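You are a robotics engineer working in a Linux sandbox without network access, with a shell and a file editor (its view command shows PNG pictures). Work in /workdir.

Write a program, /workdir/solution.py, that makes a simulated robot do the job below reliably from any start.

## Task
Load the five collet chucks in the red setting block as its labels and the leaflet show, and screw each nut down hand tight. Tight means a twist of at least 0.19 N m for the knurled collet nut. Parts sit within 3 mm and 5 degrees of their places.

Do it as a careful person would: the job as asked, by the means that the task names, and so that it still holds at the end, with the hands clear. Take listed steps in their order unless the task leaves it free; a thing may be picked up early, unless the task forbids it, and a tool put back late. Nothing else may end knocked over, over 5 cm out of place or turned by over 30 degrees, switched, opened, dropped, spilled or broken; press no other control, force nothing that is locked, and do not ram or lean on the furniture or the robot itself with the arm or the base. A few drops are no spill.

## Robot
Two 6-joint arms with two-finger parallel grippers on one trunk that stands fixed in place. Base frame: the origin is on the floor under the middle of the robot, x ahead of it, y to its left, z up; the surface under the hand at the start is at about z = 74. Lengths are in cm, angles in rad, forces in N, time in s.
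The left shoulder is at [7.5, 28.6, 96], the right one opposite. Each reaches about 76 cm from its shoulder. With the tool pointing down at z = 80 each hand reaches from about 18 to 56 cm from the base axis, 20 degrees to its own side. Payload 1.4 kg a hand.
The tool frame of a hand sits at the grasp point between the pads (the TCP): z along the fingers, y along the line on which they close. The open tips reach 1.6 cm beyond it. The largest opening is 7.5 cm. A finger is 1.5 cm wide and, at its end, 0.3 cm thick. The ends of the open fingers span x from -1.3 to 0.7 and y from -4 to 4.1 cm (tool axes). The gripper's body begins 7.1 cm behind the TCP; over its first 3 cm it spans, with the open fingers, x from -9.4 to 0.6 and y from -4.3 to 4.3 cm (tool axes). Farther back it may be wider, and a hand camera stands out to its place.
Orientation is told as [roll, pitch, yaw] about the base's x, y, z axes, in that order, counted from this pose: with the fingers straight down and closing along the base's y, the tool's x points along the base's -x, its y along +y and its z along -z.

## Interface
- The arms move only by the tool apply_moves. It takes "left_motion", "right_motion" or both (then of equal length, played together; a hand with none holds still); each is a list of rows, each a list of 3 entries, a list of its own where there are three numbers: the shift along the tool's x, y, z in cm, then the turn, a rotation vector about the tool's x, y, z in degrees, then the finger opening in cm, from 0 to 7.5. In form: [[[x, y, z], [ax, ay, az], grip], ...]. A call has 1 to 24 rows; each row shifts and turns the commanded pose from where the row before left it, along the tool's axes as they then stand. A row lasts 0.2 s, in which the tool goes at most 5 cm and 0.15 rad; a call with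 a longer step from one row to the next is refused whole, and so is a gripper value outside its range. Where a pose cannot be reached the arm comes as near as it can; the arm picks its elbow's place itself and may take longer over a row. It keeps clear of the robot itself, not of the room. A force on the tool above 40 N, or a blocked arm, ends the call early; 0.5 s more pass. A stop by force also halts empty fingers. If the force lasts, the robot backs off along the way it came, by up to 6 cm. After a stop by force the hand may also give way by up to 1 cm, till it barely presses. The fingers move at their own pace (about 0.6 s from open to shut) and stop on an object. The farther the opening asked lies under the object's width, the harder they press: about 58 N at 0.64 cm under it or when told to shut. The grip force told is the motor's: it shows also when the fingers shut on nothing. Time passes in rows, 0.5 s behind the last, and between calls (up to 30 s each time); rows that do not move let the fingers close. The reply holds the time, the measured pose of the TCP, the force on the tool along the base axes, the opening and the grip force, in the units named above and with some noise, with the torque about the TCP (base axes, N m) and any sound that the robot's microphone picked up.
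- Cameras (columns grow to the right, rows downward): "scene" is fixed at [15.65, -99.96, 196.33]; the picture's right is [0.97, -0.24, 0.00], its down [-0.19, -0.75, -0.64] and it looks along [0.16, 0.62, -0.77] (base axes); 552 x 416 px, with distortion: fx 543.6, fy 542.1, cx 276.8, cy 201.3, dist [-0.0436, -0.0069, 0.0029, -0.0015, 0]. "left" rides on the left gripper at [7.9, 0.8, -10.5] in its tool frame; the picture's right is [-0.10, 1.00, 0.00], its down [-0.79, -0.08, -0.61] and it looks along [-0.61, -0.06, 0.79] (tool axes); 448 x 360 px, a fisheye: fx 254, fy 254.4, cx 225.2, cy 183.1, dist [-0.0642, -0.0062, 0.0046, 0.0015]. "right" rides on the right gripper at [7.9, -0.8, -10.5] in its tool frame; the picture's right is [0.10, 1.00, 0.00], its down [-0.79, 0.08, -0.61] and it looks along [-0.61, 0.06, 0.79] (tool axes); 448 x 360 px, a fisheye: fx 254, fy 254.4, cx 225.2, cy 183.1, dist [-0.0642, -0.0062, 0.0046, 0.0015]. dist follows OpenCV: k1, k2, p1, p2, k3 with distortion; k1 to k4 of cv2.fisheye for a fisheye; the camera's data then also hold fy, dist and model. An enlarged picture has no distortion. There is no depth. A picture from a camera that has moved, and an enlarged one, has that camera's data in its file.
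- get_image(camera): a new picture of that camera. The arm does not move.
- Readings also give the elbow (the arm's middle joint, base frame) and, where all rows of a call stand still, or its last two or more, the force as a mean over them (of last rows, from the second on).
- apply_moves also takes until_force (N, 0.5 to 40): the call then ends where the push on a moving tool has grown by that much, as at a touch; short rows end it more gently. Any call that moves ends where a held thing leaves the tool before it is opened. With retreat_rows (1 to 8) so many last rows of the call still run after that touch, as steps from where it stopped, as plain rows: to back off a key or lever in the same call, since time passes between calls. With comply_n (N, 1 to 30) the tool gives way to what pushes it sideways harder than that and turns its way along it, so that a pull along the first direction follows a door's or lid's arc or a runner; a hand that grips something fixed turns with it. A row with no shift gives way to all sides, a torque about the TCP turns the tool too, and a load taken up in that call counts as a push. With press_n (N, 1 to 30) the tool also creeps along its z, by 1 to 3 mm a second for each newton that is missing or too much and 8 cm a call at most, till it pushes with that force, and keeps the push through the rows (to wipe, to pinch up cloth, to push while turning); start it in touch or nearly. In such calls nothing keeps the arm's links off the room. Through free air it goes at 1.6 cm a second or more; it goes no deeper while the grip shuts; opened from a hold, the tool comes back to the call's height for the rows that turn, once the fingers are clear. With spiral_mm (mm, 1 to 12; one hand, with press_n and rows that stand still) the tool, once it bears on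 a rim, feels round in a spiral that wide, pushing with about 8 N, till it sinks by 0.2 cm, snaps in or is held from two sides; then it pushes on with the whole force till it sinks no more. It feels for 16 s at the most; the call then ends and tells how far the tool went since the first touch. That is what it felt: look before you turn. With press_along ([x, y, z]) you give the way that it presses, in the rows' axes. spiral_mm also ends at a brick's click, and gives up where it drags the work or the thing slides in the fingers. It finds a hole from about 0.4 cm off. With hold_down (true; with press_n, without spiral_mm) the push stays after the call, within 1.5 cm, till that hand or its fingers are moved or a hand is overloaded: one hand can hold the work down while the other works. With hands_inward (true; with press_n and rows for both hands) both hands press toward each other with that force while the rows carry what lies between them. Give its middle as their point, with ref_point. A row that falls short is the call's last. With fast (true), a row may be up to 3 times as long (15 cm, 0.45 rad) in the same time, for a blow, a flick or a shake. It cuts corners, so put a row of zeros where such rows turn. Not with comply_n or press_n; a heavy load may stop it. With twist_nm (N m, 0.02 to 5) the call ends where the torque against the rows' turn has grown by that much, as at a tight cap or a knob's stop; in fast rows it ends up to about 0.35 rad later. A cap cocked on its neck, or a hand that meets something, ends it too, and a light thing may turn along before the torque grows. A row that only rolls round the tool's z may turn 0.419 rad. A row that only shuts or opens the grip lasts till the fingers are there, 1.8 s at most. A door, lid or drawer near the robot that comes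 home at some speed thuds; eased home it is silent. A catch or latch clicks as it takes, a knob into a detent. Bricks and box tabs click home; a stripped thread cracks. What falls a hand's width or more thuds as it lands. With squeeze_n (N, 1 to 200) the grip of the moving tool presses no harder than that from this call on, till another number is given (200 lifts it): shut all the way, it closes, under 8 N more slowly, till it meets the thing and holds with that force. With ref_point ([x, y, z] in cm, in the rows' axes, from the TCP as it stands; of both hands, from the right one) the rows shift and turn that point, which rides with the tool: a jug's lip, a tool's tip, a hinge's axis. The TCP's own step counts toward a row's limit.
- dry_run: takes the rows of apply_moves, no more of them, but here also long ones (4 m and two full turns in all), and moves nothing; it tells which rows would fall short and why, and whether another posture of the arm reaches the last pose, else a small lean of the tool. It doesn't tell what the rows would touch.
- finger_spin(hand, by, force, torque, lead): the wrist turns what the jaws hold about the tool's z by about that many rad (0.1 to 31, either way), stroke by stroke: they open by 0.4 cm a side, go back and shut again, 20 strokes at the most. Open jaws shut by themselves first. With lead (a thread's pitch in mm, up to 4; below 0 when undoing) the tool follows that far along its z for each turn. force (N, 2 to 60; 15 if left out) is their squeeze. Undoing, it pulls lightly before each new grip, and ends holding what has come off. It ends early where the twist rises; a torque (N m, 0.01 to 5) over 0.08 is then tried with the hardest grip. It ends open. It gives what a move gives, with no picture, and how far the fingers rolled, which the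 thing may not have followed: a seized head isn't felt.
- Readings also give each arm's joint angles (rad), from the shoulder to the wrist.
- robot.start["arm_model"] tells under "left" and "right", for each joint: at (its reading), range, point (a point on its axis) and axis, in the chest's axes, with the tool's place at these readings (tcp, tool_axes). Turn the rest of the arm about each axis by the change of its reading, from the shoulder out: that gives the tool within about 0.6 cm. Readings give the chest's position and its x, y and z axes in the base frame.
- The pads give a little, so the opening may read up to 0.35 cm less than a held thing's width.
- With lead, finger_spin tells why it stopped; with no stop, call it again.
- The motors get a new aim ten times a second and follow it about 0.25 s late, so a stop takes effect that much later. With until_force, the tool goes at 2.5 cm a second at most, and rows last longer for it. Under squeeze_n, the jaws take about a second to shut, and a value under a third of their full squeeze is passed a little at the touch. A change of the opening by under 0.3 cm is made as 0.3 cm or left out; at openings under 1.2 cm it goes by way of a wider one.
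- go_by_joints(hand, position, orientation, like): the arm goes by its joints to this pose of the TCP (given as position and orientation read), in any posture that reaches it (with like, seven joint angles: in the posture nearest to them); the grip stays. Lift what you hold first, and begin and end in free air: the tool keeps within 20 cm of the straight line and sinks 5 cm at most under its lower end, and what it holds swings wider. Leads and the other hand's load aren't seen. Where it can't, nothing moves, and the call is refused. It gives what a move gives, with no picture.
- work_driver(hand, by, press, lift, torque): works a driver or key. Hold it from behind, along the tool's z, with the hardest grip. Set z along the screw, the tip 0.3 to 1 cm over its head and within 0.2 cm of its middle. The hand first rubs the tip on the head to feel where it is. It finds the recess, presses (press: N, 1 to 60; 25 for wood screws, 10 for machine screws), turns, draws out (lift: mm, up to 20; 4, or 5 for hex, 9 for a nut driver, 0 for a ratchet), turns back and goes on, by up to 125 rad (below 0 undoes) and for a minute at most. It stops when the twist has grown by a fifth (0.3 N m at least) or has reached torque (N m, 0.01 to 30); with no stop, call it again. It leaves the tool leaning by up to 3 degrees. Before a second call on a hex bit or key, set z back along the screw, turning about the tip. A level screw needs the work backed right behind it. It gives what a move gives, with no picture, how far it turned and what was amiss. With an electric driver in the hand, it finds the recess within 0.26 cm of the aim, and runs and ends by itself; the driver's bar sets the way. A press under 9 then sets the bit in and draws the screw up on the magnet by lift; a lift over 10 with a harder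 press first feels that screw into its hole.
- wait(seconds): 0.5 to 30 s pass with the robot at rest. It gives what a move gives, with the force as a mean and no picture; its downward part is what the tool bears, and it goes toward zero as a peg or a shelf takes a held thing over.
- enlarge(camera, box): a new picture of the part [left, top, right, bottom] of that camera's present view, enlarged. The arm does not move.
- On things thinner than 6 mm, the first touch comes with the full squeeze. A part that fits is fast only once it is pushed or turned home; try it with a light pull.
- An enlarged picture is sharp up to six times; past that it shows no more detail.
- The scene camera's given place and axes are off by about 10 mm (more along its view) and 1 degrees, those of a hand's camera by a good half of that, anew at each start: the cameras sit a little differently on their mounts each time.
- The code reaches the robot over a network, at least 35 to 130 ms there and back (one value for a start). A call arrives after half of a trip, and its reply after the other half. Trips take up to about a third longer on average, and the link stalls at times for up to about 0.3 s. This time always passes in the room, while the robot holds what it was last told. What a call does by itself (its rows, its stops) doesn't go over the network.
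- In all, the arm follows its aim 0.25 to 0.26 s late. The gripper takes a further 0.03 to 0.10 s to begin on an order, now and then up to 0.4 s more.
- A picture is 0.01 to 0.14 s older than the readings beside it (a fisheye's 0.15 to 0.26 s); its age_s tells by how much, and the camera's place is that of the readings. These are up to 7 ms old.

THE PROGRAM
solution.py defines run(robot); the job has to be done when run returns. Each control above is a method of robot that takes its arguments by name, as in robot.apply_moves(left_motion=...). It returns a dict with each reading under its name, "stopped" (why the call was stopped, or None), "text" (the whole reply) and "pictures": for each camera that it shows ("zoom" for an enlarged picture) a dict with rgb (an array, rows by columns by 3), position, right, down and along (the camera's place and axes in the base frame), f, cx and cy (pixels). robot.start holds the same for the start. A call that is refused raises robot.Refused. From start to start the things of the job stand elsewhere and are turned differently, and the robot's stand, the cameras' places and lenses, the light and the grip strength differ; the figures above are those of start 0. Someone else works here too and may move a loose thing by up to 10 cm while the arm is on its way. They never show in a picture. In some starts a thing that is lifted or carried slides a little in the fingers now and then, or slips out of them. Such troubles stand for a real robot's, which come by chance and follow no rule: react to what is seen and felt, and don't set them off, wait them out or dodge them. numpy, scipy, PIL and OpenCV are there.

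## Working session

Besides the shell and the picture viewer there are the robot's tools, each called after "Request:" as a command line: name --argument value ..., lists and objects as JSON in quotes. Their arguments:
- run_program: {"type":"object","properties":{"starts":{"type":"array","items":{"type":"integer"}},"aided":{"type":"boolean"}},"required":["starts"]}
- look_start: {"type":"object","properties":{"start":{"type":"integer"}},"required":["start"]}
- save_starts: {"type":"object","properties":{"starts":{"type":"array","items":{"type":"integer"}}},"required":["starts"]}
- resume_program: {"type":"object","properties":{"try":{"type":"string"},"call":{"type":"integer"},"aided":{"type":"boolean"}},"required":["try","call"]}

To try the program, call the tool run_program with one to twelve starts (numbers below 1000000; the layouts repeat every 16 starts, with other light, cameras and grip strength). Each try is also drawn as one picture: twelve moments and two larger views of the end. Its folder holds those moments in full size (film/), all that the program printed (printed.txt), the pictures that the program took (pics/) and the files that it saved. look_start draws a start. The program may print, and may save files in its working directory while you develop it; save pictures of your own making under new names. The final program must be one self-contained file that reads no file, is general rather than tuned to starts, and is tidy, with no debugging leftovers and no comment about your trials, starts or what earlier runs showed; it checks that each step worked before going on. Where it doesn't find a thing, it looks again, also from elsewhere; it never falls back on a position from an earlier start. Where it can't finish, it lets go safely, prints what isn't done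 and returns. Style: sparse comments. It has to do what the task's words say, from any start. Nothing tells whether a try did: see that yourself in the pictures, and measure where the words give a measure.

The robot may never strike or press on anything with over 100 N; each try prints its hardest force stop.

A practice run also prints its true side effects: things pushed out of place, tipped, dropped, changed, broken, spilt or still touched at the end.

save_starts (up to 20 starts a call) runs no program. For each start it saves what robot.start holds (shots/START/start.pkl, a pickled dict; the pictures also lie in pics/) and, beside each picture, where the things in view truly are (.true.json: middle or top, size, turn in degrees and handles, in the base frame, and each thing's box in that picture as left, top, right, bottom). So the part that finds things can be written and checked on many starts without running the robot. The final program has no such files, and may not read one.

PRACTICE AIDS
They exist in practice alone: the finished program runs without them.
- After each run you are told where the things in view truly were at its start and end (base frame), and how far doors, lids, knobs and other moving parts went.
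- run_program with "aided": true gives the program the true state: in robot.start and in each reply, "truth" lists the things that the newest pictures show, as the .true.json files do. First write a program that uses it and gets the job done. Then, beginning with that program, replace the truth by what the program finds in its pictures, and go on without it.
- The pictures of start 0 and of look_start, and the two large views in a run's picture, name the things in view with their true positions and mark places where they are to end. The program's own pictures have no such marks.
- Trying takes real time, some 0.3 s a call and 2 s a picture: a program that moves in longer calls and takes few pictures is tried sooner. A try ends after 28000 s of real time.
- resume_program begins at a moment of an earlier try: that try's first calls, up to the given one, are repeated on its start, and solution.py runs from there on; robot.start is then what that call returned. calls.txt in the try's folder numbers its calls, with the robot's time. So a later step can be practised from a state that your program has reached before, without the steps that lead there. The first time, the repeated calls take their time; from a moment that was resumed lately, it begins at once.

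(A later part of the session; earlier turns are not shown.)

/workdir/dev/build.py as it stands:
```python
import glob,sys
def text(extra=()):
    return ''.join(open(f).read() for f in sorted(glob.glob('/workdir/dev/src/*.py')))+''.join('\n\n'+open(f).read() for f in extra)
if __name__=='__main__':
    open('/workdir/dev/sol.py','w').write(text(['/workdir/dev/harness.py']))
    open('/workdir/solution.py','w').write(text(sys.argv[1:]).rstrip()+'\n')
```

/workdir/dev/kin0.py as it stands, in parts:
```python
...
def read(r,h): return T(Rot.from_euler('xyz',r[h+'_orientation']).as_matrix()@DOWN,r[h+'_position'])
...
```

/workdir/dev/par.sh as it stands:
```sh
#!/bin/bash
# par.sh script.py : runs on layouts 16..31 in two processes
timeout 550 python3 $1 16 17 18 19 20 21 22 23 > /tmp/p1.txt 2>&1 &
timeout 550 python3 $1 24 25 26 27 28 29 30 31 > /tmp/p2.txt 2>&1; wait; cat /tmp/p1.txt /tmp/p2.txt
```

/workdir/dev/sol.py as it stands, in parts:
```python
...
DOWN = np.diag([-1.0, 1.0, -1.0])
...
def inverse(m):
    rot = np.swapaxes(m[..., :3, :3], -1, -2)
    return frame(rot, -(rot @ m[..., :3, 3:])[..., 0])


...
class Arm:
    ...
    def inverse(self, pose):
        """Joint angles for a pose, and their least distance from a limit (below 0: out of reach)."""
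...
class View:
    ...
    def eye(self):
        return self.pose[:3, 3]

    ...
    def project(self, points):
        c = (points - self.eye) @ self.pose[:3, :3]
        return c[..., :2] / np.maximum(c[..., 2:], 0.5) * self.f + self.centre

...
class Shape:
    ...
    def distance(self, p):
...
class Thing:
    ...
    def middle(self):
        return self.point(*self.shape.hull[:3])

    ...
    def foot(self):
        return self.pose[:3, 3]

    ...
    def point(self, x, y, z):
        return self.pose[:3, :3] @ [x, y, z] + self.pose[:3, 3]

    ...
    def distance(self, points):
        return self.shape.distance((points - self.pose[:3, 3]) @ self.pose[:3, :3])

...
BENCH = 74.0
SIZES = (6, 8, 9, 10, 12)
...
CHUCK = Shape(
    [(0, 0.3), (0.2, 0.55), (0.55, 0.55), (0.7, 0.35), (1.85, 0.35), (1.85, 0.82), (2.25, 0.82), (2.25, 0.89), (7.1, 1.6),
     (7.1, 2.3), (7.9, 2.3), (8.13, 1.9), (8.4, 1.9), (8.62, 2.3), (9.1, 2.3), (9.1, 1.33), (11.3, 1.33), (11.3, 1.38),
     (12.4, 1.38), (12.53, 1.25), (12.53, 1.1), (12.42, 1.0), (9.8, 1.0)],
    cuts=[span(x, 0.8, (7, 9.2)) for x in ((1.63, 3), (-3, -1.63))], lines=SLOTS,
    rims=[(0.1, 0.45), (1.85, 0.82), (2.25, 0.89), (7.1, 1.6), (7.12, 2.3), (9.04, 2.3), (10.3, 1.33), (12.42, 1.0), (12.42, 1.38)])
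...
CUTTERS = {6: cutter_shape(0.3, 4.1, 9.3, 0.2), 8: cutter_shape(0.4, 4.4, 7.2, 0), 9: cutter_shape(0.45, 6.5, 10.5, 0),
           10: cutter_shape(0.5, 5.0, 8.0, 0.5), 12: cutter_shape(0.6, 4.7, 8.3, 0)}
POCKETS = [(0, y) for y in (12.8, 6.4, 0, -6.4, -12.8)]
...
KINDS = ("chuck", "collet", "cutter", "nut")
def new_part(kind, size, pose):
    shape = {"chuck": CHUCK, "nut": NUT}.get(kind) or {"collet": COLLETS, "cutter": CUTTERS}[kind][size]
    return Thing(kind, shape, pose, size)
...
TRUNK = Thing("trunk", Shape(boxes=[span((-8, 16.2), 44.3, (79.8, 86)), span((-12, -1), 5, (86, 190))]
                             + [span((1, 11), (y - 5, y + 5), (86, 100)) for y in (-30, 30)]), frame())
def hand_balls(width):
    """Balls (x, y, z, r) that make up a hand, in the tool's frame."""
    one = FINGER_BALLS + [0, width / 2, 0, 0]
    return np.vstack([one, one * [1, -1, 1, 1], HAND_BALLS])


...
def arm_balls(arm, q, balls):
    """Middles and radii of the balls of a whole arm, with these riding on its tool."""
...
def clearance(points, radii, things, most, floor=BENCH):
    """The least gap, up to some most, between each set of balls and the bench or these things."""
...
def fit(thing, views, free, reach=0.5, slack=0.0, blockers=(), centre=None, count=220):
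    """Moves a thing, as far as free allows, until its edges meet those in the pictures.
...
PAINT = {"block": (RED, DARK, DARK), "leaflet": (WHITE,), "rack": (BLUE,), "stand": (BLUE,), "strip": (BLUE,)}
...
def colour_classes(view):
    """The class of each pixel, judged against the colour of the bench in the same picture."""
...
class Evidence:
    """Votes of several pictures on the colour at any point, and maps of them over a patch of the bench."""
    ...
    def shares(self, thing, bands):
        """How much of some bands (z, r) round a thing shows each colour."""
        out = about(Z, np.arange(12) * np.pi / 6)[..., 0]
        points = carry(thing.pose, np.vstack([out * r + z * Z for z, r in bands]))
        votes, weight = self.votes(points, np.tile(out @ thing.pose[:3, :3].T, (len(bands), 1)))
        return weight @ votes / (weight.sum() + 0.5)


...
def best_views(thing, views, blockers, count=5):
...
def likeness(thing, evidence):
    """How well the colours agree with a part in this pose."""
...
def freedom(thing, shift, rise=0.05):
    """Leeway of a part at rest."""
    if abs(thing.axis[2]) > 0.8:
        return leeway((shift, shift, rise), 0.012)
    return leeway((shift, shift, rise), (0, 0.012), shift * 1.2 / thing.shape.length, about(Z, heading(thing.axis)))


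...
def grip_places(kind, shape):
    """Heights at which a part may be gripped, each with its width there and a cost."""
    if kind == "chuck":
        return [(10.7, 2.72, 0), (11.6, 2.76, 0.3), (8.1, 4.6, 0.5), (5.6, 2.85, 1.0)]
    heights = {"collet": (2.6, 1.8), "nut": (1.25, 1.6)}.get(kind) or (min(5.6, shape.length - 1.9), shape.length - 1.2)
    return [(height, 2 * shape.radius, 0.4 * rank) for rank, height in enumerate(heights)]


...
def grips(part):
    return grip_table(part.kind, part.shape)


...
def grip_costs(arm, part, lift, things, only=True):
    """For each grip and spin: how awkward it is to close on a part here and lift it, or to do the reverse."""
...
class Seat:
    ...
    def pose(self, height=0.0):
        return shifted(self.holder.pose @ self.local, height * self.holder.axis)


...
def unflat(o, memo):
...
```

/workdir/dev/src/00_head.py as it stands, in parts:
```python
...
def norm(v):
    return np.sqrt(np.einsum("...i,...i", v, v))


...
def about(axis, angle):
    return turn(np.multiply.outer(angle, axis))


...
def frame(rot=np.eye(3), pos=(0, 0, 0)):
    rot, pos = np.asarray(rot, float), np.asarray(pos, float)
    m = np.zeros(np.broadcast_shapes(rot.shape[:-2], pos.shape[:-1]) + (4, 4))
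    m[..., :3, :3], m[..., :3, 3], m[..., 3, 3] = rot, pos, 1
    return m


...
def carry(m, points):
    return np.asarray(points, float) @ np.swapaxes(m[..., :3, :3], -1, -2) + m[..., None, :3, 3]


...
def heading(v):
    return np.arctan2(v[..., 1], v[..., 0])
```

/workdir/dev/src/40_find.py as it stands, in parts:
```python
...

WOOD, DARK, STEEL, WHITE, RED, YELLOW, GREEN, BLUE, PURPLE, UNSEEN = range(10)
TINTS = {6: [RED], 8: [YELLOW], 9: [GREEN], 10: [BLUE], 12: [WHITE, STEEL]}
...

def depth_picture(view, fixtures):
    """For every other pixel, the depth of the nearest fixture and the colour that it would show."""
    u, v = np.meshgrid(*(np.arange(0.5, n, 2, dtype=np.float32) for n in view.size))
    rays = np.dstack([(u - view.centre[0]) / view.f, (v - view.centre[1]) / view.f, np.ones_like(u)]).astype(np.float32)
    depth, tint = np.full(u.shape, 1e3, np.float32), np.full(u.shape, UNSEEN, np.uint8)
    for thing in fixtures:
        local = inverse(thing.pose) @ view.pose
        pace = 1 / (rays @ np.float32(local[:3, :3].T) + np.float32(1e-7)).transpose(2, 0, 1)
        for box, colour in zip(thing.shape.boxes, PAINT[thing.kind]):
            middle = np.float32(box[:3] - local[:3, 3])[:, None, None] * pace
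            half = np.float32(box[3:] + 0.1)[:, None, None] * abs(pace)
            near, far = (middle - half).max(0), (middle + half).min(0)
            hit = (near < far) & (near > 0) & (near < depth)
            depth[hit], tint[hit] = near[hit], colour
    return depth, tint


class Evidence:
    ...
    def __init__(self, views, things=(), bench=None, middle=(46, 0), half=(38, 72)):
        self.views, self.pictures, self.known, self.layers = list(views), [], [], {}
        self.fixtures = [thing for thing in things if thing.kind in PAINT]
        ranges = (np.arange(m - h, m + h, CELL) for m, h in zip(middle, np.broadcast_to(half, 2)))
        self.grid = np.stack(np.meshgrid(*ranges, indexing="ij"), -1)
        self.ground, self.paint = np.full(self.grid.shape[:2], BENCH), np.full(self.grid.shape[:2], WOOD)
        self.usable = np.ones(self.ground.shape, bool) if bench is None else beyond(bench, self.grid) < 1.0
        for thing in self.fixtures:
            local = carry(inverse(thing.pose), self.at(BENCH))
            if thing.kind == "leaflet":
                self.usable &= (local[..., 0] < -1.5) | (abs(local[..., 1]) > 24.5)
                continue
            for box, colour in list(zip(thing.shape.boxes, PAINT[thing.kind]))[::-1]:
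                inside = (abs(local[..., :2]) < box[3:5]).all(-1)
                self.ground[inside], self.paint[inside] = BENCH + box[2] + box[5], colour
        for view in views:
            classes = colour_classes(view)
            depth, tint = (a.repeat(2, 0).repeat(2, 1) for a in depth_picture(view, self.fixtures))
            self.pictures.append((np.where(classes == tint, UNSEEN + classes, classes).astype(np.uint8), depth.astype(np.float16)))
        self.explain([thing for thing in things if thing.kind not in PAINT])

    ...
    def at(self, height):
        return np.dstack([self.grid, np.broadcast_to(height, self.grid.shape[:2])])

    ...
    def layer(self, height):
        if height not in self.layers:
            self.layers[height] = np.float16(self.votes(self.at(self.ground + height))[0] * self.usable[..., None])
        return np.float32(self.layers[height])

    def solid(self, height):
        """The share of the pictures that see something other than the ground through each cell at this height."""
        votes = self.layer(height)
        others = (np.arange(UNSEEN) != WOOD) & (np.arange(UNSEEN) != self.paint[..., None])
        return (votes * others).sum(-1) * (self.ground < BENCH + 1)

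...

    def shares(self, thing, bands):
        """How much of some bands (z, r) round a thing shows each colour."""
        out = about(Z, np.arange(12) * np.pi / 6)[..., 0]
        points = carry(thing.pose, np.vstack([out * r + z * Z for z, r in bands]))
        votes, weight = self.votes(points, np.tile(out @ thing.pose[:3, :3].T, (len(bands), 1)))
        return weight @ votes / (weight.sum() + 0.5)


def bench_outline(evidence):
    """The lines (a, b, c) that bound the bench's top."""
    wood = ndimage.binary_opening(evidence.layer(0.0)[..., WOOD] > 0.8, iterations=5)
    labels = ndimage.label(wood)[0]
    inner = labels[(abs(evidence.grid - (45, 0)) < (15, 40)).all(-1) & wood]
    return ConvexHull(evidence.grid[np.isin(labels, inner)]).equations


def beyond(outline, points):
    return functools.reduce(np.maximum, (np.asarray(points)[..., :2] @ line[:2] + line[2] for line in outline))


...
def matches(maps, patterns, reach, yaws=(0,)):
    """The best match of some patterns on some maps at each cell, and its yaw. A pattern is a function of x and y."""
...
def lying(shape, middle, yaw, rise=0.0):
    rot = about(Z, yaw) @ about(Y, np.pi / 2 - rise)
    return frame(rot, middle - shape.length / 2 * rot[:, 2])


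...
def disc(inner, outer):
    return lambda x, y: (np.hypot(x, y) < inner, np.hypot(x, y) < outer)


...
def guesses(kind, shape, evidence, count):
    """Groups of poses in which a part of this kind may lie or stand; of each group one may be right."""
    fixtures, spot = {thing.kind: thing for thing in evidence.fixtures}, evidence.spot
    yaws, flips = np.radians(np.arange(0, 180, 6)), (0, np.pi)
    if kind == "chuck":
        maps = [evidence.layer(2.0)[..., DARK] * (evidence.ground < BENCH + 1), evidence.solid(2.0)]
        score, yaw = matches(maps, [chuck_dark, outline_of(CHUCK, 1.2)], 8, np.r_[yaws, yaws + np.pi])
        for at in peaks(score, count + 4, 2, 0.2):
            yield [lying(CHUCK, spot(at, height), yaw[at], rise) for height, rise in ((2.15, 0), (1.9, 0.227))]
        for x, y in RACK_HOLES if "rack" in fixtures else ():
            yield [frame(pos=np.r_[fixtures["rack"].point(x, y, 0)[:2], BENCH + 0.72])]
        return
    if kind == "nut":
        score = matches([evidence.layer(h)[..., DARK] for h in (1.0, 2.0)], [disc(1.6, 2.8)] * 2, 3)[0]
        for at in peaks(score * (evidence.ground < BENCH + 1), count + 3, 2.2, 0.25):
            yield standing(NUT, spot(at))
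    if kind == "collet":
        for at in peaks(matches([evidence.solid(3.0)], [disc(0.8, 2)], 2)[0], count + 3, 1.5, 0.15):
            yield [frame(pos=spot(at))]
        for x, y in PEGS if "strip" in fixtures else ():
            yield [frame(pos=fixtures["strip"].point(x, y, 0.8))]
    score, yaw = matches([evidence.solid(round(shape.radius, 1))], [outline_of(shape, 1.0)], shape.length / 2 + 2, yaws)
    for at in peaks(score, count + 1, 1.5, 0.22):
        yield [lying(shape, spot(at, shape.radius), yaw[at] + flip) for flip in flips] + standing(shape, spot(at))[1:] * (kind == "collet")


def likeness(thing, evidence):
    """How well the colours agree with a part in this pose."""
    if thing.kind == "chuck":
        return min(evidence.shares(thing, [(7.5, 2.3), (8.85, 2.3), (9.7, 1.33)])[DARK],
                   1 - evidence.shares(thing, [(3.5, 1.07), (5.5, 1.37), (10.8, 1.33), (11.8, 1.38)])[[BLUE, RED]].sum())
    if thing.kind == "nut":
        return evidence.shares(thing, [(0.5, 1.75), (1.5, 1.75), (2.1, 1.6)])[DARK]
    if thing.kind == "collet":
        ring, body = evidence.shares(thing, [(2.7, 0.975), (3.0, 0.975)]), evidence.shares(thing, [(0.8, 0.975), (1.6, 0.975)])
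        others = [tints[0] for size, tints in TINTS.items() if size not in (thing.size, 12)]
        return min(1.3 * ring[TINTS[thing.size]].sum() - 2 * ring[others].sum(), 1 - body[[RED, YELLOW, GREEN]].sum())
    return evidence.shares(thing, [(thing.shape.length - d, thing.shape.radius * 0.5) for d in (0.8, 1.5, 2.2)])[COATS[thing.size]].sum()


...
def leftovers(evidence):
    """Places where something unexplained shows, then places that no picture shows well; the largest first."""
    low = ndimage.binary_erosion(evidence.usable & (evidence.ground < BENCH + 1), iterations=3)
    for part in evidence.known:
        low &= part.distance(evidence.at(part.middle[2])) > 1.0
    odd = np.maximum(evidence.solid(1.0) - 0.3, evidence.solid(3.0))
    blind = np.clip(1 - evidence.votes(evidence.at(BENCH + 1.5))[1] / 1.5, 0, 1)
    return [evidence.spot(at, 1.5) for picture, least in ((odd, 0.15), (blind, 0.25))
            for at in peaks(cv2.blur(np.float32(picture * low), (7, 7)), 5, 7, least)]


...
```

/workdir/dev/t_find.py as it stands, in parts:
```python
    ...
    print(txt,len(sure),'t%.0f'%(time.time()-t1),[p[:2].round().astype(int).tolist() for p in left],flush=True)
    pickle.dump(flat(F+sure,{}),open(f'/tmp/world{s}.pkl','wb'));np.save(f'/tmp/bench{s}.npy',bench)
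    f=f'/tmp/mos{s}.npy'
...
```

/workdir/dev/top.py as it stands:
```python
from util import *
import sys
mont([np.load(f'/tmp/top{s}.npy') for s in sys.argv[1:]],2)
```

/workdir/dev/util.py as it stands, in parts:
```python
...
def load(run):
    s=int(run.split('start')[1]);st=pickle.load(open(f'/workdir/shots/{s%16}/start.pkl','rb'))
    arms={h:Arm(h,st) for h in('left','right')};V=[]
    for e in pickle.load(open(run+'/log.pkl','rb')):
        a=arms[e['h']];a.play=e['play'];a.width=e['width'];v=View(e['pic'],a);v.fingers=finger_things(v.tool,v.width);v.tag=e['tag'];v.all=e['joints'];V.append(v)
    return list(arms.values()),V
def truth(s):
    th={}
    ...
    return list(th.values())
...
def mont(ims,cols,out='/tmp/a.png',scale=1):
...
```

```bash
cd /workdir/dev; cat > q.py <<'E'
from util import *
ims=[]
for s,name in ((17,'chuck'),(22,'chuck'),(16,'white'),(17,'white'),(25,'white'),(26,'white'),(31,'white'),(29,'blue collet'),(30,'blue collet')):
    arms,S,c,F,_,_=unflat(pickle.load(open(f'/tmp/cal{s}.pkl','rb')),{})
    T=truth(s);off=np.r_[F[2].foot[:2]-[u for u in T if 'purple' in u['name']][0]['centre'][:2],0]
    ev=Evidence(S,F,np.load(f'/tmp/bench{s}.npy'))
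    u=[u for u in T if name in u['name'] and u['tilt']<20]
    if not u: print(s,name,[ (u['name'],u['centre'],u['tilt']) for u in T if name in u['name']]);continue
    u=u[0]
    t=new_part('chuck',0,None) if name=='chuck' else new_part('collet',12 if name=='white' else 10,None)
    t.pose=frame(pos=np.r_[(u['centre']+off)[:2],u['foot_top_z'][0]])
    vs=best_views(t,S,F);m=fit(t,vs,freedom(t,.25),.5,blockers=F,count=120)
    print(s,name,t.foot,len(vs),round(m,2),round(likeness(t,ev),2),ev.shares(t,[(2.7,.975),(3,.975)]),F[1].pose[:3,3],np.degrees(heading(F[1].pose[:3,0])))
    for v in (vs*5)[:4]:
        uv=v.project(t.middle);h=int(v.f/norm(t.middle-v.eye)*(8 if name=='chuck' else 3))
        for im in (v.rgb,np.uint8([[200,170,120],[0,0,0],[120,120,140],[255,255,255],[255,0,0],[255,255,0],[0,200,0],[0,0,255],[200,0,200],[0,255,255]])[colour_classes(v)]):
            ims.append(cv2.resize(cv2.getRectSubPix(im,(2*h,2*h),tuple(map(float,uv))),(150,150),interpolation=cv2.INTER_NEAREST))
mont(ims,8)
E
timeout 200 python3 q.py
```

```text
17 chuck [32.88 32.79 74.82] 4 0.77 0.88 [0. 0. 0. 0. 0. 0. 0. 0. 0.] [36.6  39.81 74.  ] -0.5186438194140607
22 chuck [('collet chuck', [31.2, 50.4, 75.9], 77), ('collet chuck', [52.6, 15.6, 76.2], 90), ('collet chuck', [33.8, -13.9, 76.2], 90), ('collet chuck', [39.2, 8.1, 76.0], 76), ('collet chuck', [56.9, 30.2, 76.2], 90)]
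16 white [40.14 -7.68 74.03] 5 0.61 0.42 [0.59 0.01 0.25 0.07 0.   0.   0.   0.   0.  ] [36.39 20.13 74.  ] 0.25501359072288593
17 white [ 26.42 -19.1   73.97] 5 0.57 0.45 [0.58 0.   0.11 0.24 0.   0.   0.   0.   0.  ] [36.6  39.81 74.  ] -0.5186438194140607
25 white [33.12 -9.65 74.04] 5 0.59 0.35 [0.67 0.   0.11 0.15 0.   0.   0.   0.   0.  ] [40.69 25.02 74.  ] -0.6122854191992924
26 white [ 27.13 -18.32  73.99] 5 0.57 0.22 [0.75 0.   0.11 0.06 0.   0.   0.   0.   0.  ] [35.58 30.5  74.  ] -0.3026425075745129
31 white [ 45.68 -47.51  74.02] 5 0.66 0.84 [0.25 0.04 0.02 0.63 0.   0.   0.   0.   0.  ] [42.08 30.16 74.  ] 0.2273111445949269
29 blue collet [ 38.72 -46.4   74.02] 5 0.51 0.32 [0.   0.22 0.44 0.01 0.   0.   0.   0.25 0.  ] [35.58 29.93 74.  ] 0.10457649528364664
30 blue collet [ 58.2  -23.73  73.9 ] 5 0.6 0.45 [0.   0.43 0.16 0.   0.   0.   0.   0.34 0.  ] [40.81 29.78 74.  ] -0.2600782089476606
```

View /tmp/a.png

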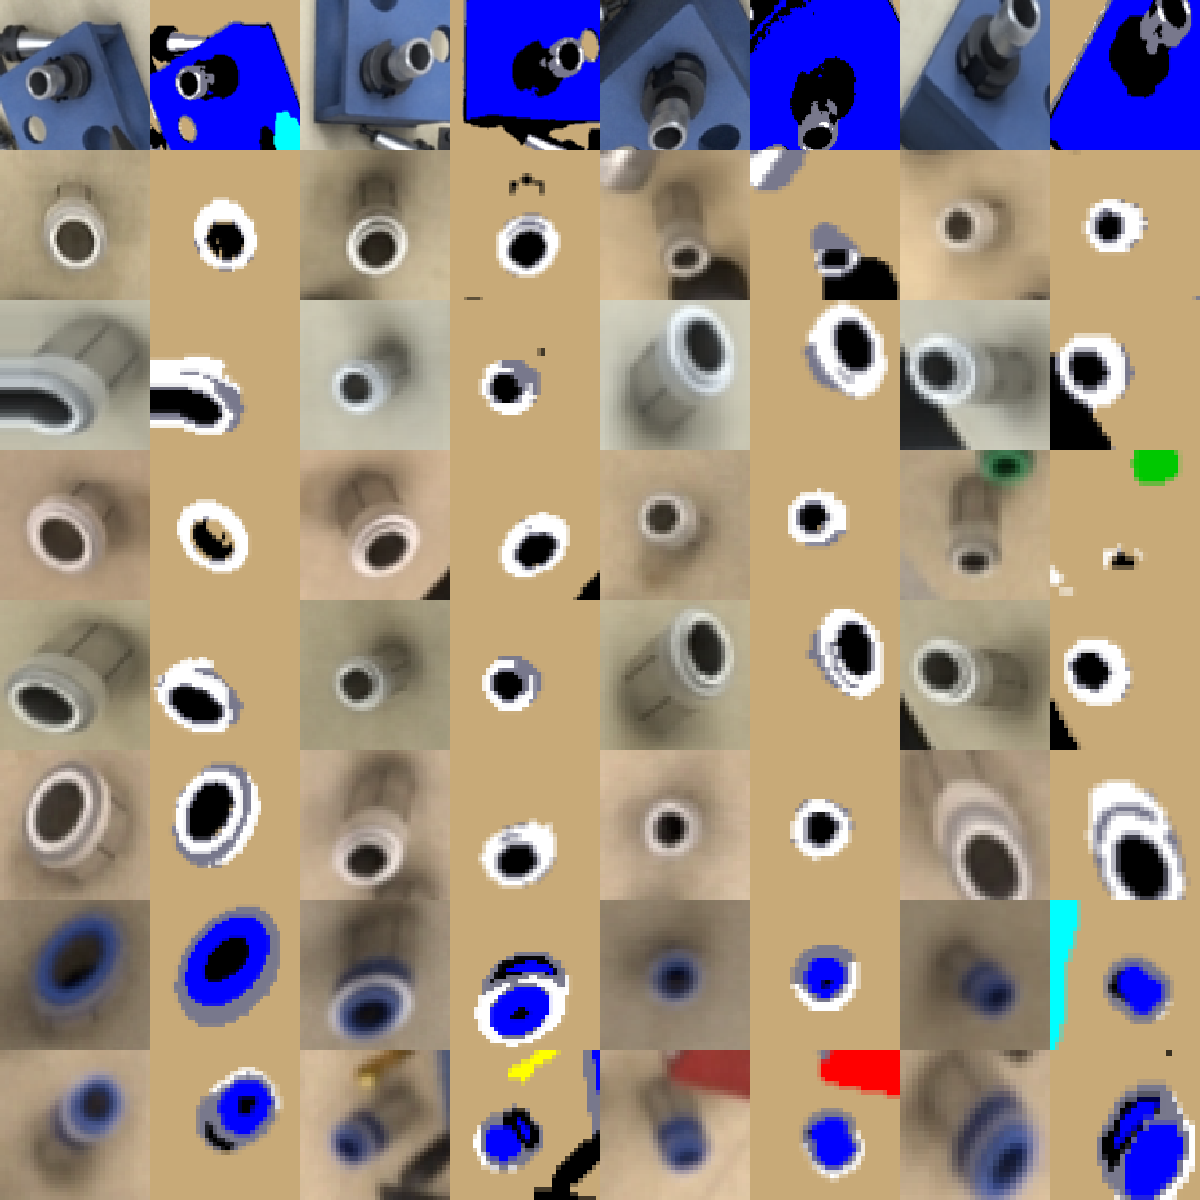

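```bash
cd /workdir/dev; python3 - <<'E'
p='/workdir/dev/src/40_find.py';s=open(p).read()
def rep(a,b):
    global s
    assert a in s,a
    s=s.replace(a,b)
rep('''def depth_picture(view, fixtures):
    """For every other pixel, the depth of the nearest fixture and the colour that it would show."""''','''def depth_picture(view, fixtures, bench):
    """For every other pixel, the depth of the nearest fixture and the colour that it would show (any, off the bench)."""''')
rep('''np.full(u.shape, UNSEEN, np.uint8)
    for thing in fixtures:''','''np.full(u.shape, UNSEEN, np.uint8)
    if bench is not None:
        ways = rays @ view.pose[:3, :3].T
        tint[beyond(bench, view.eye + ways * (BENCH - view.eye[2]) / np.minimum(ways[..., 2:], -1e-3)) > 0] = ANY
    for thing in fixtures:''')
rep('PURPLE, UNSEEN = range(10)','PURPLE, UNSEEN, ANY = range(11)')
rep('''depth_picture(view, self.fixtures))
            self.pictures.append((np.where(classes == tint, UNSEEN + classes, classes).astype(np.uint8), depth.astype(np.float16)))''',
'''depth_picture(view, self.fixtures, bench))
            classes[(classes == tint) | (tint == ANY) & np.isin(classes, (DARK, STEEL, WHITE, YELLOW))] += UNSEEN
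            self.pictures.append((classes, depth.astype(np.float16)))''')
rep('''    def shares(self, thing, bands):
        """How much of some bands (z, r) round a thing shows each colour."""
        out = about(Z, np.arange(12) * np.pi / 6)[..., 0]
        points = carry(thing.pose, np.vstack([out * r + z * Z for z, r in bands]))
        votes, weight = self.votes(points, np.tile(out @ thing.pose[:3, :3].T, (len(bands), 1)))''',
'''    def shares(self, thing, bands, rim=()):
        """How much of some bands (z, r) round a thing, and of some rings on its top, shows each colour."""
        out = about(Z, np.arange(12) * np.pi / 6)[..., 0]
        points = carry(thing.pose, np.vstack([out * r + z * Z for z, r in [*bands, *rim]]))
        votes, weight = self.votes(points, np.vstack([out] * len(bands) + [Z] * 12 * len(rim)) @ thing.pose[:3, :3].T)''')
rep('''        ring, body = evidence.shares(thing, [(2.7, 0.975), (3.0, 0.975)]), evidence.shares(thing, [(0.8, 0.975), (1.6, 0.975)])
''','''        ring = evidence.shares(thing, [(2.9, 0.975)], [(3.66, 0.72), (3.66, 0.68)])
        body = evidence.shares(thing, [(0.8, 0.975), (1.6, 0.975)])
''')
rep('matches([evidence.solid(3.0)], [disc(0.8, 2)], 2)','matches([evidence.solid(3.4)], [disc(0.8, 2)], 2)')
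rep('evidence.solid(3.0))','evidence.solid(3.4))')
rep('''    wood = ndimage.binary_opening(evidence.layer(0.0)[..., WOOD] > 0.8, iterations=5)''','''    wood = ndimage.binary_opening(evidence.layer(0.0)[..., WOOD] > 0.6, iterations=6)''')
rep('''    return ConvexHull(evidence.grid[np.isin(labels, inner)]).equations''','''    return ConvexHull(cv2.boxPoints(cv2.minAreaRect(np.float32(evidence.grid[np.isin(labels, inner)])))).equations''')
open(p,'w').write(s)
E
python3 build.py harness.py; ./par.sh t_find.py; python3 top.py 17 19 20 22 24 26
```

```text
16  ch:82 80 76 72 71  co:87 73L 72 74 60  cu:80 78 80 81 50  nu:87 86 83 82 82  20 t14 []
17  ch:85X 85 82 75 72  co:83 70L 78 74 57  cu:85 83 81 57 64  nu:84 84 83 82 78  20 t16 []
18  ch:83 82 82 79 67  co:82 67 74 70 68  cu:92 79 80 67 57  nu:88 86 84 83 77  20 t17 []
19  ch:82 82 81 77 ?41X ?39 ?38 ?34X  co:83 67 57 70 61  cu:82 78 86 71 60  nu:83 83 82 80 79  19 t17 [[26, 33], [25, 60], [37, -70], [28, -70], [74, -70], [25, -70], [57, -18], [56, 5], [56, -10], [52, -24]]
20  ch:73 72 67 67 ?39 ?29X  co:72 71 65 72 49  cu:86 54 79 72 42  nu:84 81 81 80 76  19 t17 [[49, 55], [30, 2], [78, 66], [29, -65], [45, -33], [62, 6], [62, -9], [62, -2], [62, 13], [58, -18]]
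21  ch:85 82 78 75 75  co:80 72 70 71L 59  cu:83 79 87 84 71  nu:84 84 82 81 79  20 t16 []
22  ch:89 84 83 78 73  co:86 76 79X 83L 66  cu:80 76 83 79 61  nu:86 85 84 79 70  20 t17 []
23  ch:79 75 73 71 70  co:79 65 63 63 57  cu:64 76 83 71 54  nu:84 82 81 78 78  20 t15 []
24  ch:75 67 66 51 50  co:70L 63 66 63 57  cu:86 82 69 67 65  nu:81 80 79 78 ?24 ?20D ?20  19 t13 [[29, 1], [29, 70], [30, -55], [30, -17], [29, 8], [62, -2], [62, 6], [62, 13], [62, 20], [51, 44]]
25  ch:79 76 75 72 64  co:76 74 66 68 59  cu:90 74 68 55 58  nu:84 83 83 81 80  20 t15 []
26  ch:85 84 80 74 72  co:80 77 81X 70 57  cu:88 77 74 75 58  nu:86 85 85 84 83  20 t17 []
27  ch:79 79 79 72 70  co:72 67 70 64L 72L  cu:58 70 60 72 52  nu:86 85 83 81 70  20 t15 []
28  ch:81 79 79 78 77  co:81 75 71 78 64  cu:72 80 87 69 62  nu:87 85 85 84 83  20 t16 []
29  ch:79 79 75 74 72  co:77 66X 63 50 49  cu:71 63 67 70 43  nu:80 79 77 73 72  20 t18 []
30  ch:83 81 81 78 77  co:66 66 65 61 51  cu:62 68 79 68 53  nu:84 78 78 71 69  20 t17 []
31  ch:82 78 74 73 49  co:81 72 74 65 65  cu:76 77 88 70 61  nu:89 85 84 83 81  20 t16 []
```

View /tmp/a.png

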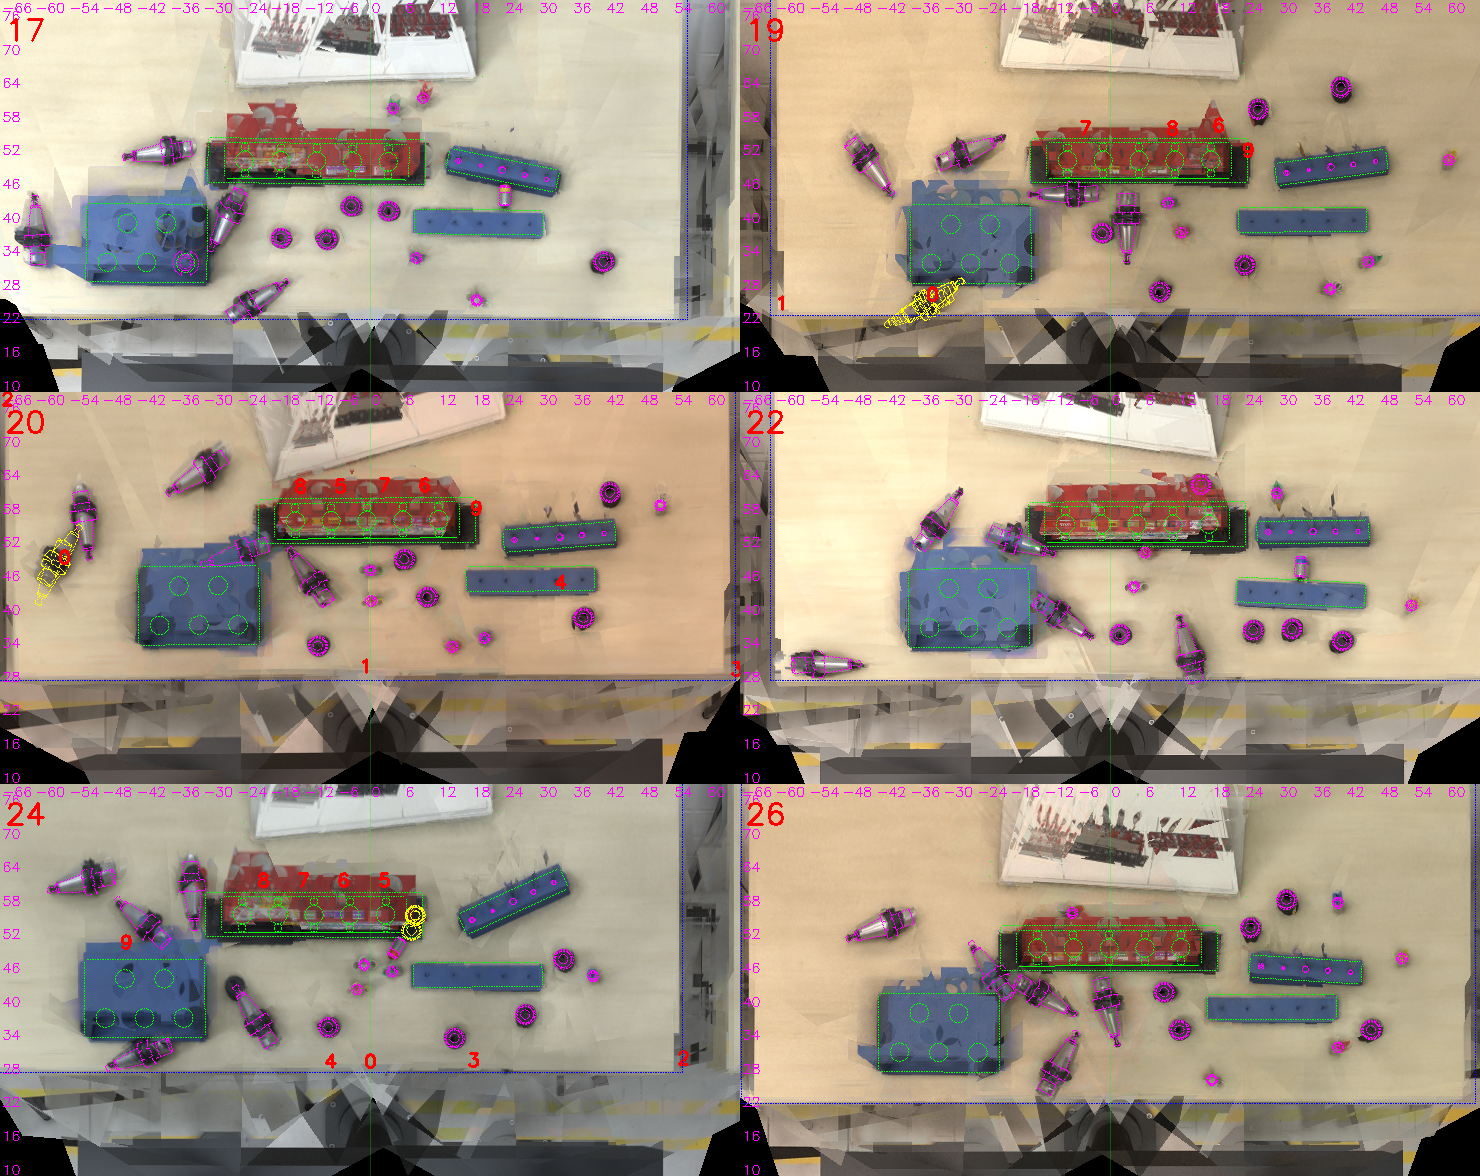

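```bash
cd /workdir/dev; python3 - <<'E'
p='/workdir/dev/src/40_find.py';s=open(p).read()
a='''    odd = np.maximum(evidence.solid(1.0) - 0.3, evidence.solid(3.4))
    blind = np.clip(1 - evidence.votes(evidence.at(BENCH + 1.5))[1] / 1.5, 0, 1)
'''
b='''    blind = np.clip(1 - evidence.votes(evidence.at(BENCH + 1.5))[1] / 1.5, 0, 1)
    odd = np.maximum(evidence.solid(1.0) - 0.3, evidence.solid(3.4)) * (1 - blind)
'''
assert a in s;open(p,'w').write(s.replace(a,b))
E
cat > t_plan.py <<'E'
from util import *
import sys,time
from scipy.optimize import linear_sum_assignment
def world(s):
    arms=unflat(pickle.load(open(f'/tmp/cal{s}.pkl','rb')),{})[0]
    for a in arms: a.weight,a.lever,a.aim=0.,np.zeros(3),a.joints
    W=unflat(pickle.load(open(f'/tmp/world{s}.pkl','rb')),{})
    T=truth(s);off=np.r_[W[2].foot[:2]-[u for u in T if 'purple' in u['name']][0]['centre'][:2],0]
    for u in T:
        if u['name']=='collet chuck' and min(norm(t.middle-off-u['centre']) for t in W)>2:
            print('add',u);W.append(new_part('chuck',0,lying(CHUCK,u['centre']+off,np.radians(u['turn'] if 'turn' in u else 0),np.radians(90-u['tilt']))))
    return arms,W
SEAT={'chuck':(.75,7.1,.85,3),'collet':(11,2.3,1.2,3),'cutter':(11,3.66,1.0,3),'nut':(13.1,8,0,3)}
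if __name__=='__main__':
  for s in map(int,sys.argv[1:]):
    arms,W=world(s);B=W[0];W.append(TRUNK);txt=f'{s} B{B.foot[:2].round(0)}';t0=time.time();n=0
    for kind in KINDS:
        todo=[t for t in W if t.kind==kind];free=list(range(5));h,mouth,drop,lift=SEAT[kind];txt+='\n  '+kind
        while todo:
            def seat(t,k): return t.at(frame(pos=B.point(*POCKETS[k],h+drop)))
            take={t:[grip_costs(a,t,7 if kind=='chuck' and t.upright else lift,[u for u in W if u is not t]).min(1)+grips(t)[2] for a in arms] for t in todo}
            part={k:todo[0] if not todo[0].size else [t for t in todo+[todo[0]] if t.size==SIZES[k] or t is todo[0]][-1] for k in free}
            if todo[0].size: part={SIZES.index(t.size):t for t in todo}
            give={k:[grip_costs(a,seat(t,k),(mouth if kind!='nut' else CUTTERS[SIZES[k]].length-2.1)-drop+1.7,W).min(1) for a in arms] for k,t in part.items()};n+=2*len(take)+2*len(give)
            C=np.array([[min((a+b).min() for a,b in zip(take[t],give[k])) if t.size in(0,SIZES[k]) else 999 for k in give] for t in todo]).clip(0,999)
            i,j=linear_sum_assignment(np.where(C>900,999,C.clip(0,20)));m=C[i,j].argmin();t,k=todo[i[m]],list(give)[j[m]]
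            if C[i[m],j[m]]>5: txt+=' [%s %s %s c%.0f take %.1f %.1f give %.1f %.1f]'%(t.size or '',t.middle[:2].round(0),'U' if t.upright else '%d'%np.degrees(heading(t.axis)),C[i[m],j[m]],*[a.min() for a in take[t]+give[k]])
            else: txt+=' %.1f'%C[i[m],j[m]]
            todo.remove(t);free.remove(k);t.pose=frame(pos=B.point(*POCKETS[k],h))
    print(txt,' ms%.0f'%(1e3*(time.time()-t0)/n),flush=True)
E
python3 build.py harness.py; python3 -c "
from util import *
print([u for u in truth(3) if 'chuck' in u['name']][0])"; ./par.sh t_plan.py
```

```text
{'name': 'collet chuck', 'centre': [26.7, 31.7, 76.0], 'size': [4.6, 4.3, 12.5], 'yaw': -135.0, 'tilt': 80, 'foot_top_z': [72.8, 79.2], 'box': [372, 40, 450, 120]}
16 B[ 51. -10.]
  chuck 1.0 1.1 1.3 2.0 2.2
  collet 0.3 0.4 0.5 0.8 [8 [ 58. -31.] -28 c8 take 99.0 3.1 give 0.1 0.1]
  cutter 0.1 0.1 0.1 0.3 0.3
  nut 0.4 0.5 0.5 0.6 0.8  ms37
17 B[51.  9.]
  chuck 0.1 0.6 2.1 3.4 [ [41. 26.] -27 c99 take 2.6 99.0 give 0.1 0.1]
  collet 0.5 0.5 1.1 [6 [ 63. -10.] U c99 take 99.0 0.2 give 0.1 0.6] [8 [ 45. -24.] 0 c99 take 99.0 1.7 give 0.1 0.4]
  cutter 0.5 0.3 0.5 0.8 0.8
  nut 0.4 0.5 0.5 0.6 0.6  ms35
18 B[57.  1.]
  chuck 0.4 0.8 1.2 2.8 [ [58. 29.] -9 c99 take 0.8 99.0 give 0.1 0.4]
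  collet 0.8 0.8 1.0 1.3 1.3
  cutter 0.3 0.5 0.3 0.8 1.1
  nut 0.6 0.6 0.8 0.8 [ [71. -8.] U c99 take 99.0 99.0 give 0.4 0.4]  ms30
add {'name': 'collet chuck', 'centre': [26.7, 31.7, 76.0], 'size': [4.6, 4.3, 12.5], 'yaw': -135.0, 'tilt': 80, 'foot_top_z': [72.8, 79.2], 'box': [372, 40, 450, 120]}
19 B[51. -5.]
  chuck 0.6 1.3 3.3 [ [27. 31.] 0 c99 take 99.0 99.0 give 0.4 0.1] [ [39. -3.] 0 c99 take 0.5 0.5 give 0.1 0.1]
  collet 0.3 0.4 0.5 0.5 0.8
  cutter 0.1 0.2 0.1 0.3 0.5
  nut 0.4 0.5 0.6 0.6 0.7  ms35
add {'name': 'collet chuck', 'centre': [50.5, 54.7, 76.0], 'size': [4.6, 4.3, 12.5], 'yaw': 12.0, 'tilt': 76, 'foot_top_z': [71.9, 80.1], 'box': [386, 154, 423, 189]}
20 B[57.  0.]
  chuck 0.4 [ [52. 55.] 0 c99 take 1.4 99.0 give 0.5 0.1] [ [65. 31.] -56 c99 take 0.9 99.0 give 0.4 0.1] [ [56. 51.] 7 c99 take 0.4 99.0 give 0.2 0.2] [ [51. 24.] -72 c99 take 99.0 99.0 give 0.2 0.4]
  collet 0.8 0.8 0.8 0.8 1.0
  cutter 0.3 0.5 0.5 0.8 1.1
  nut 0.6 0.6 0.8 0.9 1.1  ms33
21 B[56.  0.]
  chuck 1.6 2.5 2.9 4.4 5.0
  collet 0.6 0.8 1.0 2.0 [6 [64. -0.] U c99 take 99.0 99.0 give 0.1 0.4]
  cutter 0.5 0.4 0.6 0.8 1.1
  nut 0.6 0.6 0.6 0.8 0.8  ms29
22 B[56. -5.]
  chuck 0.8 1.0 1.0 3.8 [ [57. 30.] 142 c6 take 0.3 99.0 give 0.2 0.2]
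  collet 0.5 0.8 1.0 1.3 [10 [ 49. -34.] -2 c100 take 99.0 1.2 give 0.4 0.1]
  cutter 0.3 0.3 0.5 0.5 0.8
  nut 0.5 0.6 0.7 0.8 [ [ 63. -16.] U c99 take 99.0 99.0 give 0.2 0.2]  ms28
23 B[56. -5.]
  chuck 3.2 [ [46. 13.] -175 c5 take 4.4 4.4 give 0.2 0.2] [ [38. 10.] 147 c6 take 1.1 1.6 give 0.1 0.4] [ [43.  2.] -26 c99 take 0.5 0.5 give 0.5 0.1] [ [61. 20.] -62 c99 take 0.5 99.0 give 0.4 0.1]
  collet 0.5 0.6 0.8 1.0 1.9
  cutter 0.3 0.3 0.4 0.5 0.8
  nut 0.5 0.6 0.8 0.8 0.9  ms30
24 B[57. 10.]
  chuck 0.6 1.8 2.6 [ [60. 32.] 3 c99 take 0.5 99.0 give 0.1 0.4] [ [31. 41.] -69 c99 take 1.6 99.0 give 0.2 0.2]
  collet 0.6 0.8 0.8 1.0 1.4
  cutter 0.5 0.8 0.5 1.1 2.1
  nut 0.6 0.6 0.8 1.1  ms33
25 B[56. -5.]
  chuck 0.9 2.9 3.4 [ [44.  7.] -132 c99 take 5.7 99.0 give 0.1 0.4] [ [42.  0.] 44 c6 take 0.1 0.1 give 0.2 0.2]
  collet 0.5 0.8 0.8 1.0 [6 [ 54. -23.] U c100 take 99.0 99.0 give 0.1 0.4]
  cutter 0.3 0.4 0.5 0.5 0.8
  nut 0.5 0.5 0.6 0.8 [ [68. -5.] U c99 take 99.0 99.0 give 0.2 0.2]  ms31
26 B[51.  0.]
  chuck 1.2 2.0 3.5 [ [39.  0.] 14 c99 take 0.6 0.6 give 0.1 0.2] [ [47. 21.] -144 c99 take 2.1 99.0 give 0.2 0.1]
  collet 0.4 0.5 1.0 1.0 [9 [57.  7.] U c100 take 99.0 99.0 give 0.1 0.1]
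  cutter 0.1 0.1 0.3 0.5 0.8
  nut 0.4 0.5 0.6 0.6 0.8  ms34
27 B[ 40. -10.]
  chuck 0.8 1.0 1.1 3.9 [ [34. 13.] 106 c99 take 5.2 99.0 give 0.4 0.0]
  collet 0.3 0.3 0.4 [12 [ 38. -32.] -91 c99 take 99.0 99.0 give 0.4 0.0] [10 [ 47. -25.] -6 c99 take 99.0 3.4 give 0.3 0.0]
  cutter 0.0 0.0 0.0 0.0 0.1
  nut 0.3 0.3 0.5 2.7 3.7  ms39
28 B[56.  5.]
  chuck 0.5 0.6 0.7 0.8 [ [60. 32.] 10 c99 take 0.8 99.0 give 0.2 0.2]
  collet 0.8 0.8 0.8 0.8 [6 [ 58. -22.] U c99 take 99.0 0.1 give 0.1 0.6]
  cutter 0.3 0.5 0.5 0.8 1.1
  nut 0.5 0.6 0.6 0.8 0.8  ms30
29 B[51. -0.]
  chuck 0.6 0.6 0.8 1.2 2.9
  collet 0.5 0.5 0.7 1.0 1.2
  cutter 0.1 0.3 0.3 0.5 0.8
  nut 0.4 0.4 0.5 0.5 [ [ 56. -14.] U c99 take 99.0 99.0 give 0.1 0.2]  ms31
30 B[56. -0.]
  chuck 0.4 0.5 0.6 1.3 0.8
  collet 0.5 0.8 0.8 1.0 1.3
  cutter 0.3 0.3 0.5 0.8 1.0
  nut 0.5 0.6 0.6 0.8 0.8  ms29
31 B[57.  0.]
  chuck 0.7 0.8 1.0 1.6 2.4
  collet 0.7 0.8 0.8 1.0 1.3
  cutter 0.3 0.4 0.5 0.8 1.1
  nut 0.6 0.6 0.8 0.8 1.1  ms30
```

```bash
cd /workdir/dev; cat > q.py <<'E'
from t_plan import *
import sol
def best(arm,part,things):
    out=[]
    leans=np.radians(np.arange(-170,171,5));spins=frame(about(Z,np.radians(np.arange(0,360,4))))
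    for (h,w,_),(x,z) in itertools.product(grip_places(part.kind,part.shape)+[(part.shape.length-.4,2*part.shape.radius,0)]*(part.kind!='chuck'),((-.35,.2),(0,1.15))):
        poses=frame(about(Y,-leans)@DOWN,h*Z)@frame(pos=(-x,0,-z));b=hand_balls(w+.5)
        ok=(part.shape.distance(carry(poses,b[:,:3]))-b[:,3]+.05*np.clip(1.45-b[:,2],0,7)).min(1)>.1
        tools=(part.pose@spins@poses[ok][:,None]).reshape(-1,4,4);tools=tools[(tools[:,2,2]<.2)&(abs(tools[:,2,1])<.7)]
        q,room=arm.inverse(tools);q,tools,room=q[room>.03],tools[room>.03],room[room>.03]
        if not len(q):continue
        f=clearance(*arm_balls(arm,q,hand_balls(w+.8)),things,1.,BENCH-.3);i=f.argmax();out.append((f[i].round(2),round(h,1),z,room[i].round(2),np.degrees(np.arccos(-tools[i,2,2])).round(),tools[i,2,1].round(2)))
    return max(out) if out else None
for s,k,p in ((18,'nut',(71,-8)),(19,'chuck',(27,31)),(20,'chuck',(51,24)),(21,'collet',(64,0)),(22,'nut',(63,-16)),(25,'collet',(54,-23)),(25,'nut',(68,-5)),(26,'collet',(57,7)),(27,'collet',(38,-32)),(29,'nut',(56,-14)),(17,'collet',(63,-10)),(28,'collet',(58,-22))):
    arms,W=world(s);t=min((t for t in W if t.kind==k),key=lambda t:norm(t.middle[:2]-p))
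    if s==19: t.pose=lying(CHUCK,t.middle,np.radians(-45),np.radians(10))
    F=[u for u in W if u.kind in PAINT or u.kind=='cutter']+[TRUNK]
    print(s,k,carry(inverse(W[0].pose),[t.middle])[0],[round(grip_costs(a,t,3,F).min(),1) for a in arms],[best(a,t,F) for a in arms])
E
timeout 500 python3 q.py | sed 's/np.float64//g'
```

```text
18 nut [14.5  -8.98  1.11] [(99.0), (99.0)] [None, ((0.28), (1.8), 1.15, (0.03), (50.0), (-0.0))]
add {'name': 'collet chuck', 'centre': [26.7, 31.7, 76.0], 'size': [4.6, 4.3, 12.5], 'yaw': -135.0, 'tilt': 80, 'foot_top_z': [72.8, 79.2], 'box': [372, 40, 450, 120]}
19 chuck [-24.31  36.57   2.  ] [(99.0), (99.0)] [((0.18), 5.6, 1.15, (0.58), (43.0), (0.52)), ((-0.61), 5.6, 1.15, (0.18), (33.0), (-0.46))]
add {'name': 'collet chuck', 'centre': [50.5, 54.7, 76.0], 'size': [4.6, 4.3, 12.5], 'yaw': 12.0, 'tilt': 76, 'foot_top_z': [71.9, 80.1], 'box': [386, 154, 423, 189]}
20 chuck [-5.88 23.72  2.15] [(99.0), (99.0)] [((0.46), 10.7, 1.15, (0.09), (32.0), (-0.34)), ((-0.22), 10.7, 1.15, (0.06), (44.0), (0.69))]
21 collet [ 8.3  -0.59  1.79] [(99.0), (99.0)] [((-0.08), (3.3), 1.15, (0.12), (40.0), (-0.01)), ((-0.58), (3.3), 1.15, (0.2), (45.0), (-0.01))]
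22 nut [  7.03 -11.4    1.1 ] [(99.0), (99.0)] [((-3.75), 1.6, 1.15, (0.1), (70.0), (0.0)), ((-0.04), (1.8), 1.15, (0.23), (25.0), (-0.0))]
25 collet [ -1.88 -17.52   2.74] [(99.0), (99.0)] [((-1.24), (3.3), 1.15, (0.06), (69.0), (-0.02)), ((0.35), (3.3), 1.15, (0.52), (44.0), (0.02))]
25 nut [12.23  0.38  0.99] [(99.0), (99.0)] [((-2.0), 1.6, 0.2, (0.07), (60.0), (-0.0)), ((-1.26), (1.8), 1.15, (0.07), (55.0), (-0.0))]
26 collet [6.24 6.55 1.77] [(1.6), (99.0)] [((0.39), (3.3), 1.15, (0.28), (20.0), (0.01)), ((-1.12), (3.3), 1.15, (0.09), (50.0), (-0.0))]
27 collet [ -1.85 -22.55   0.95] [(99.0), (2.0)] [((-1.26), 2.6, 1.15, (0.1), (56.0), (0.69)), ((0.52), 2.6, 1.15, (0.38), (16.0), (0.07))]
29 nut [  5.89 -14.07   1.09] [(99.0), (99.0)] [((-2.17), (1.8), 1.15, (0.04), (45.0), (0.0)), ((0.16), (1.8), 1.15, (0.3), (15.0), (0.0))]
17 collet [ 11.48 -18.91   1.85] [(99.0), (0.1)] [((0.35), (3.3), 1.15, (0.04), (60.0), (-0.01)), ((1.0), (3.3), 1.15, (0.06), (44.0), (-0.01))]
28 collet [  2.14 -26.04   1.82] [(99.0), (0.0)] [((-0.91), (3.3), 1.15, (0.16), (65.0), (-0.01)), ((1.0), (3.3), 1.15, (0.08), (34.0), (-0.0))]
```

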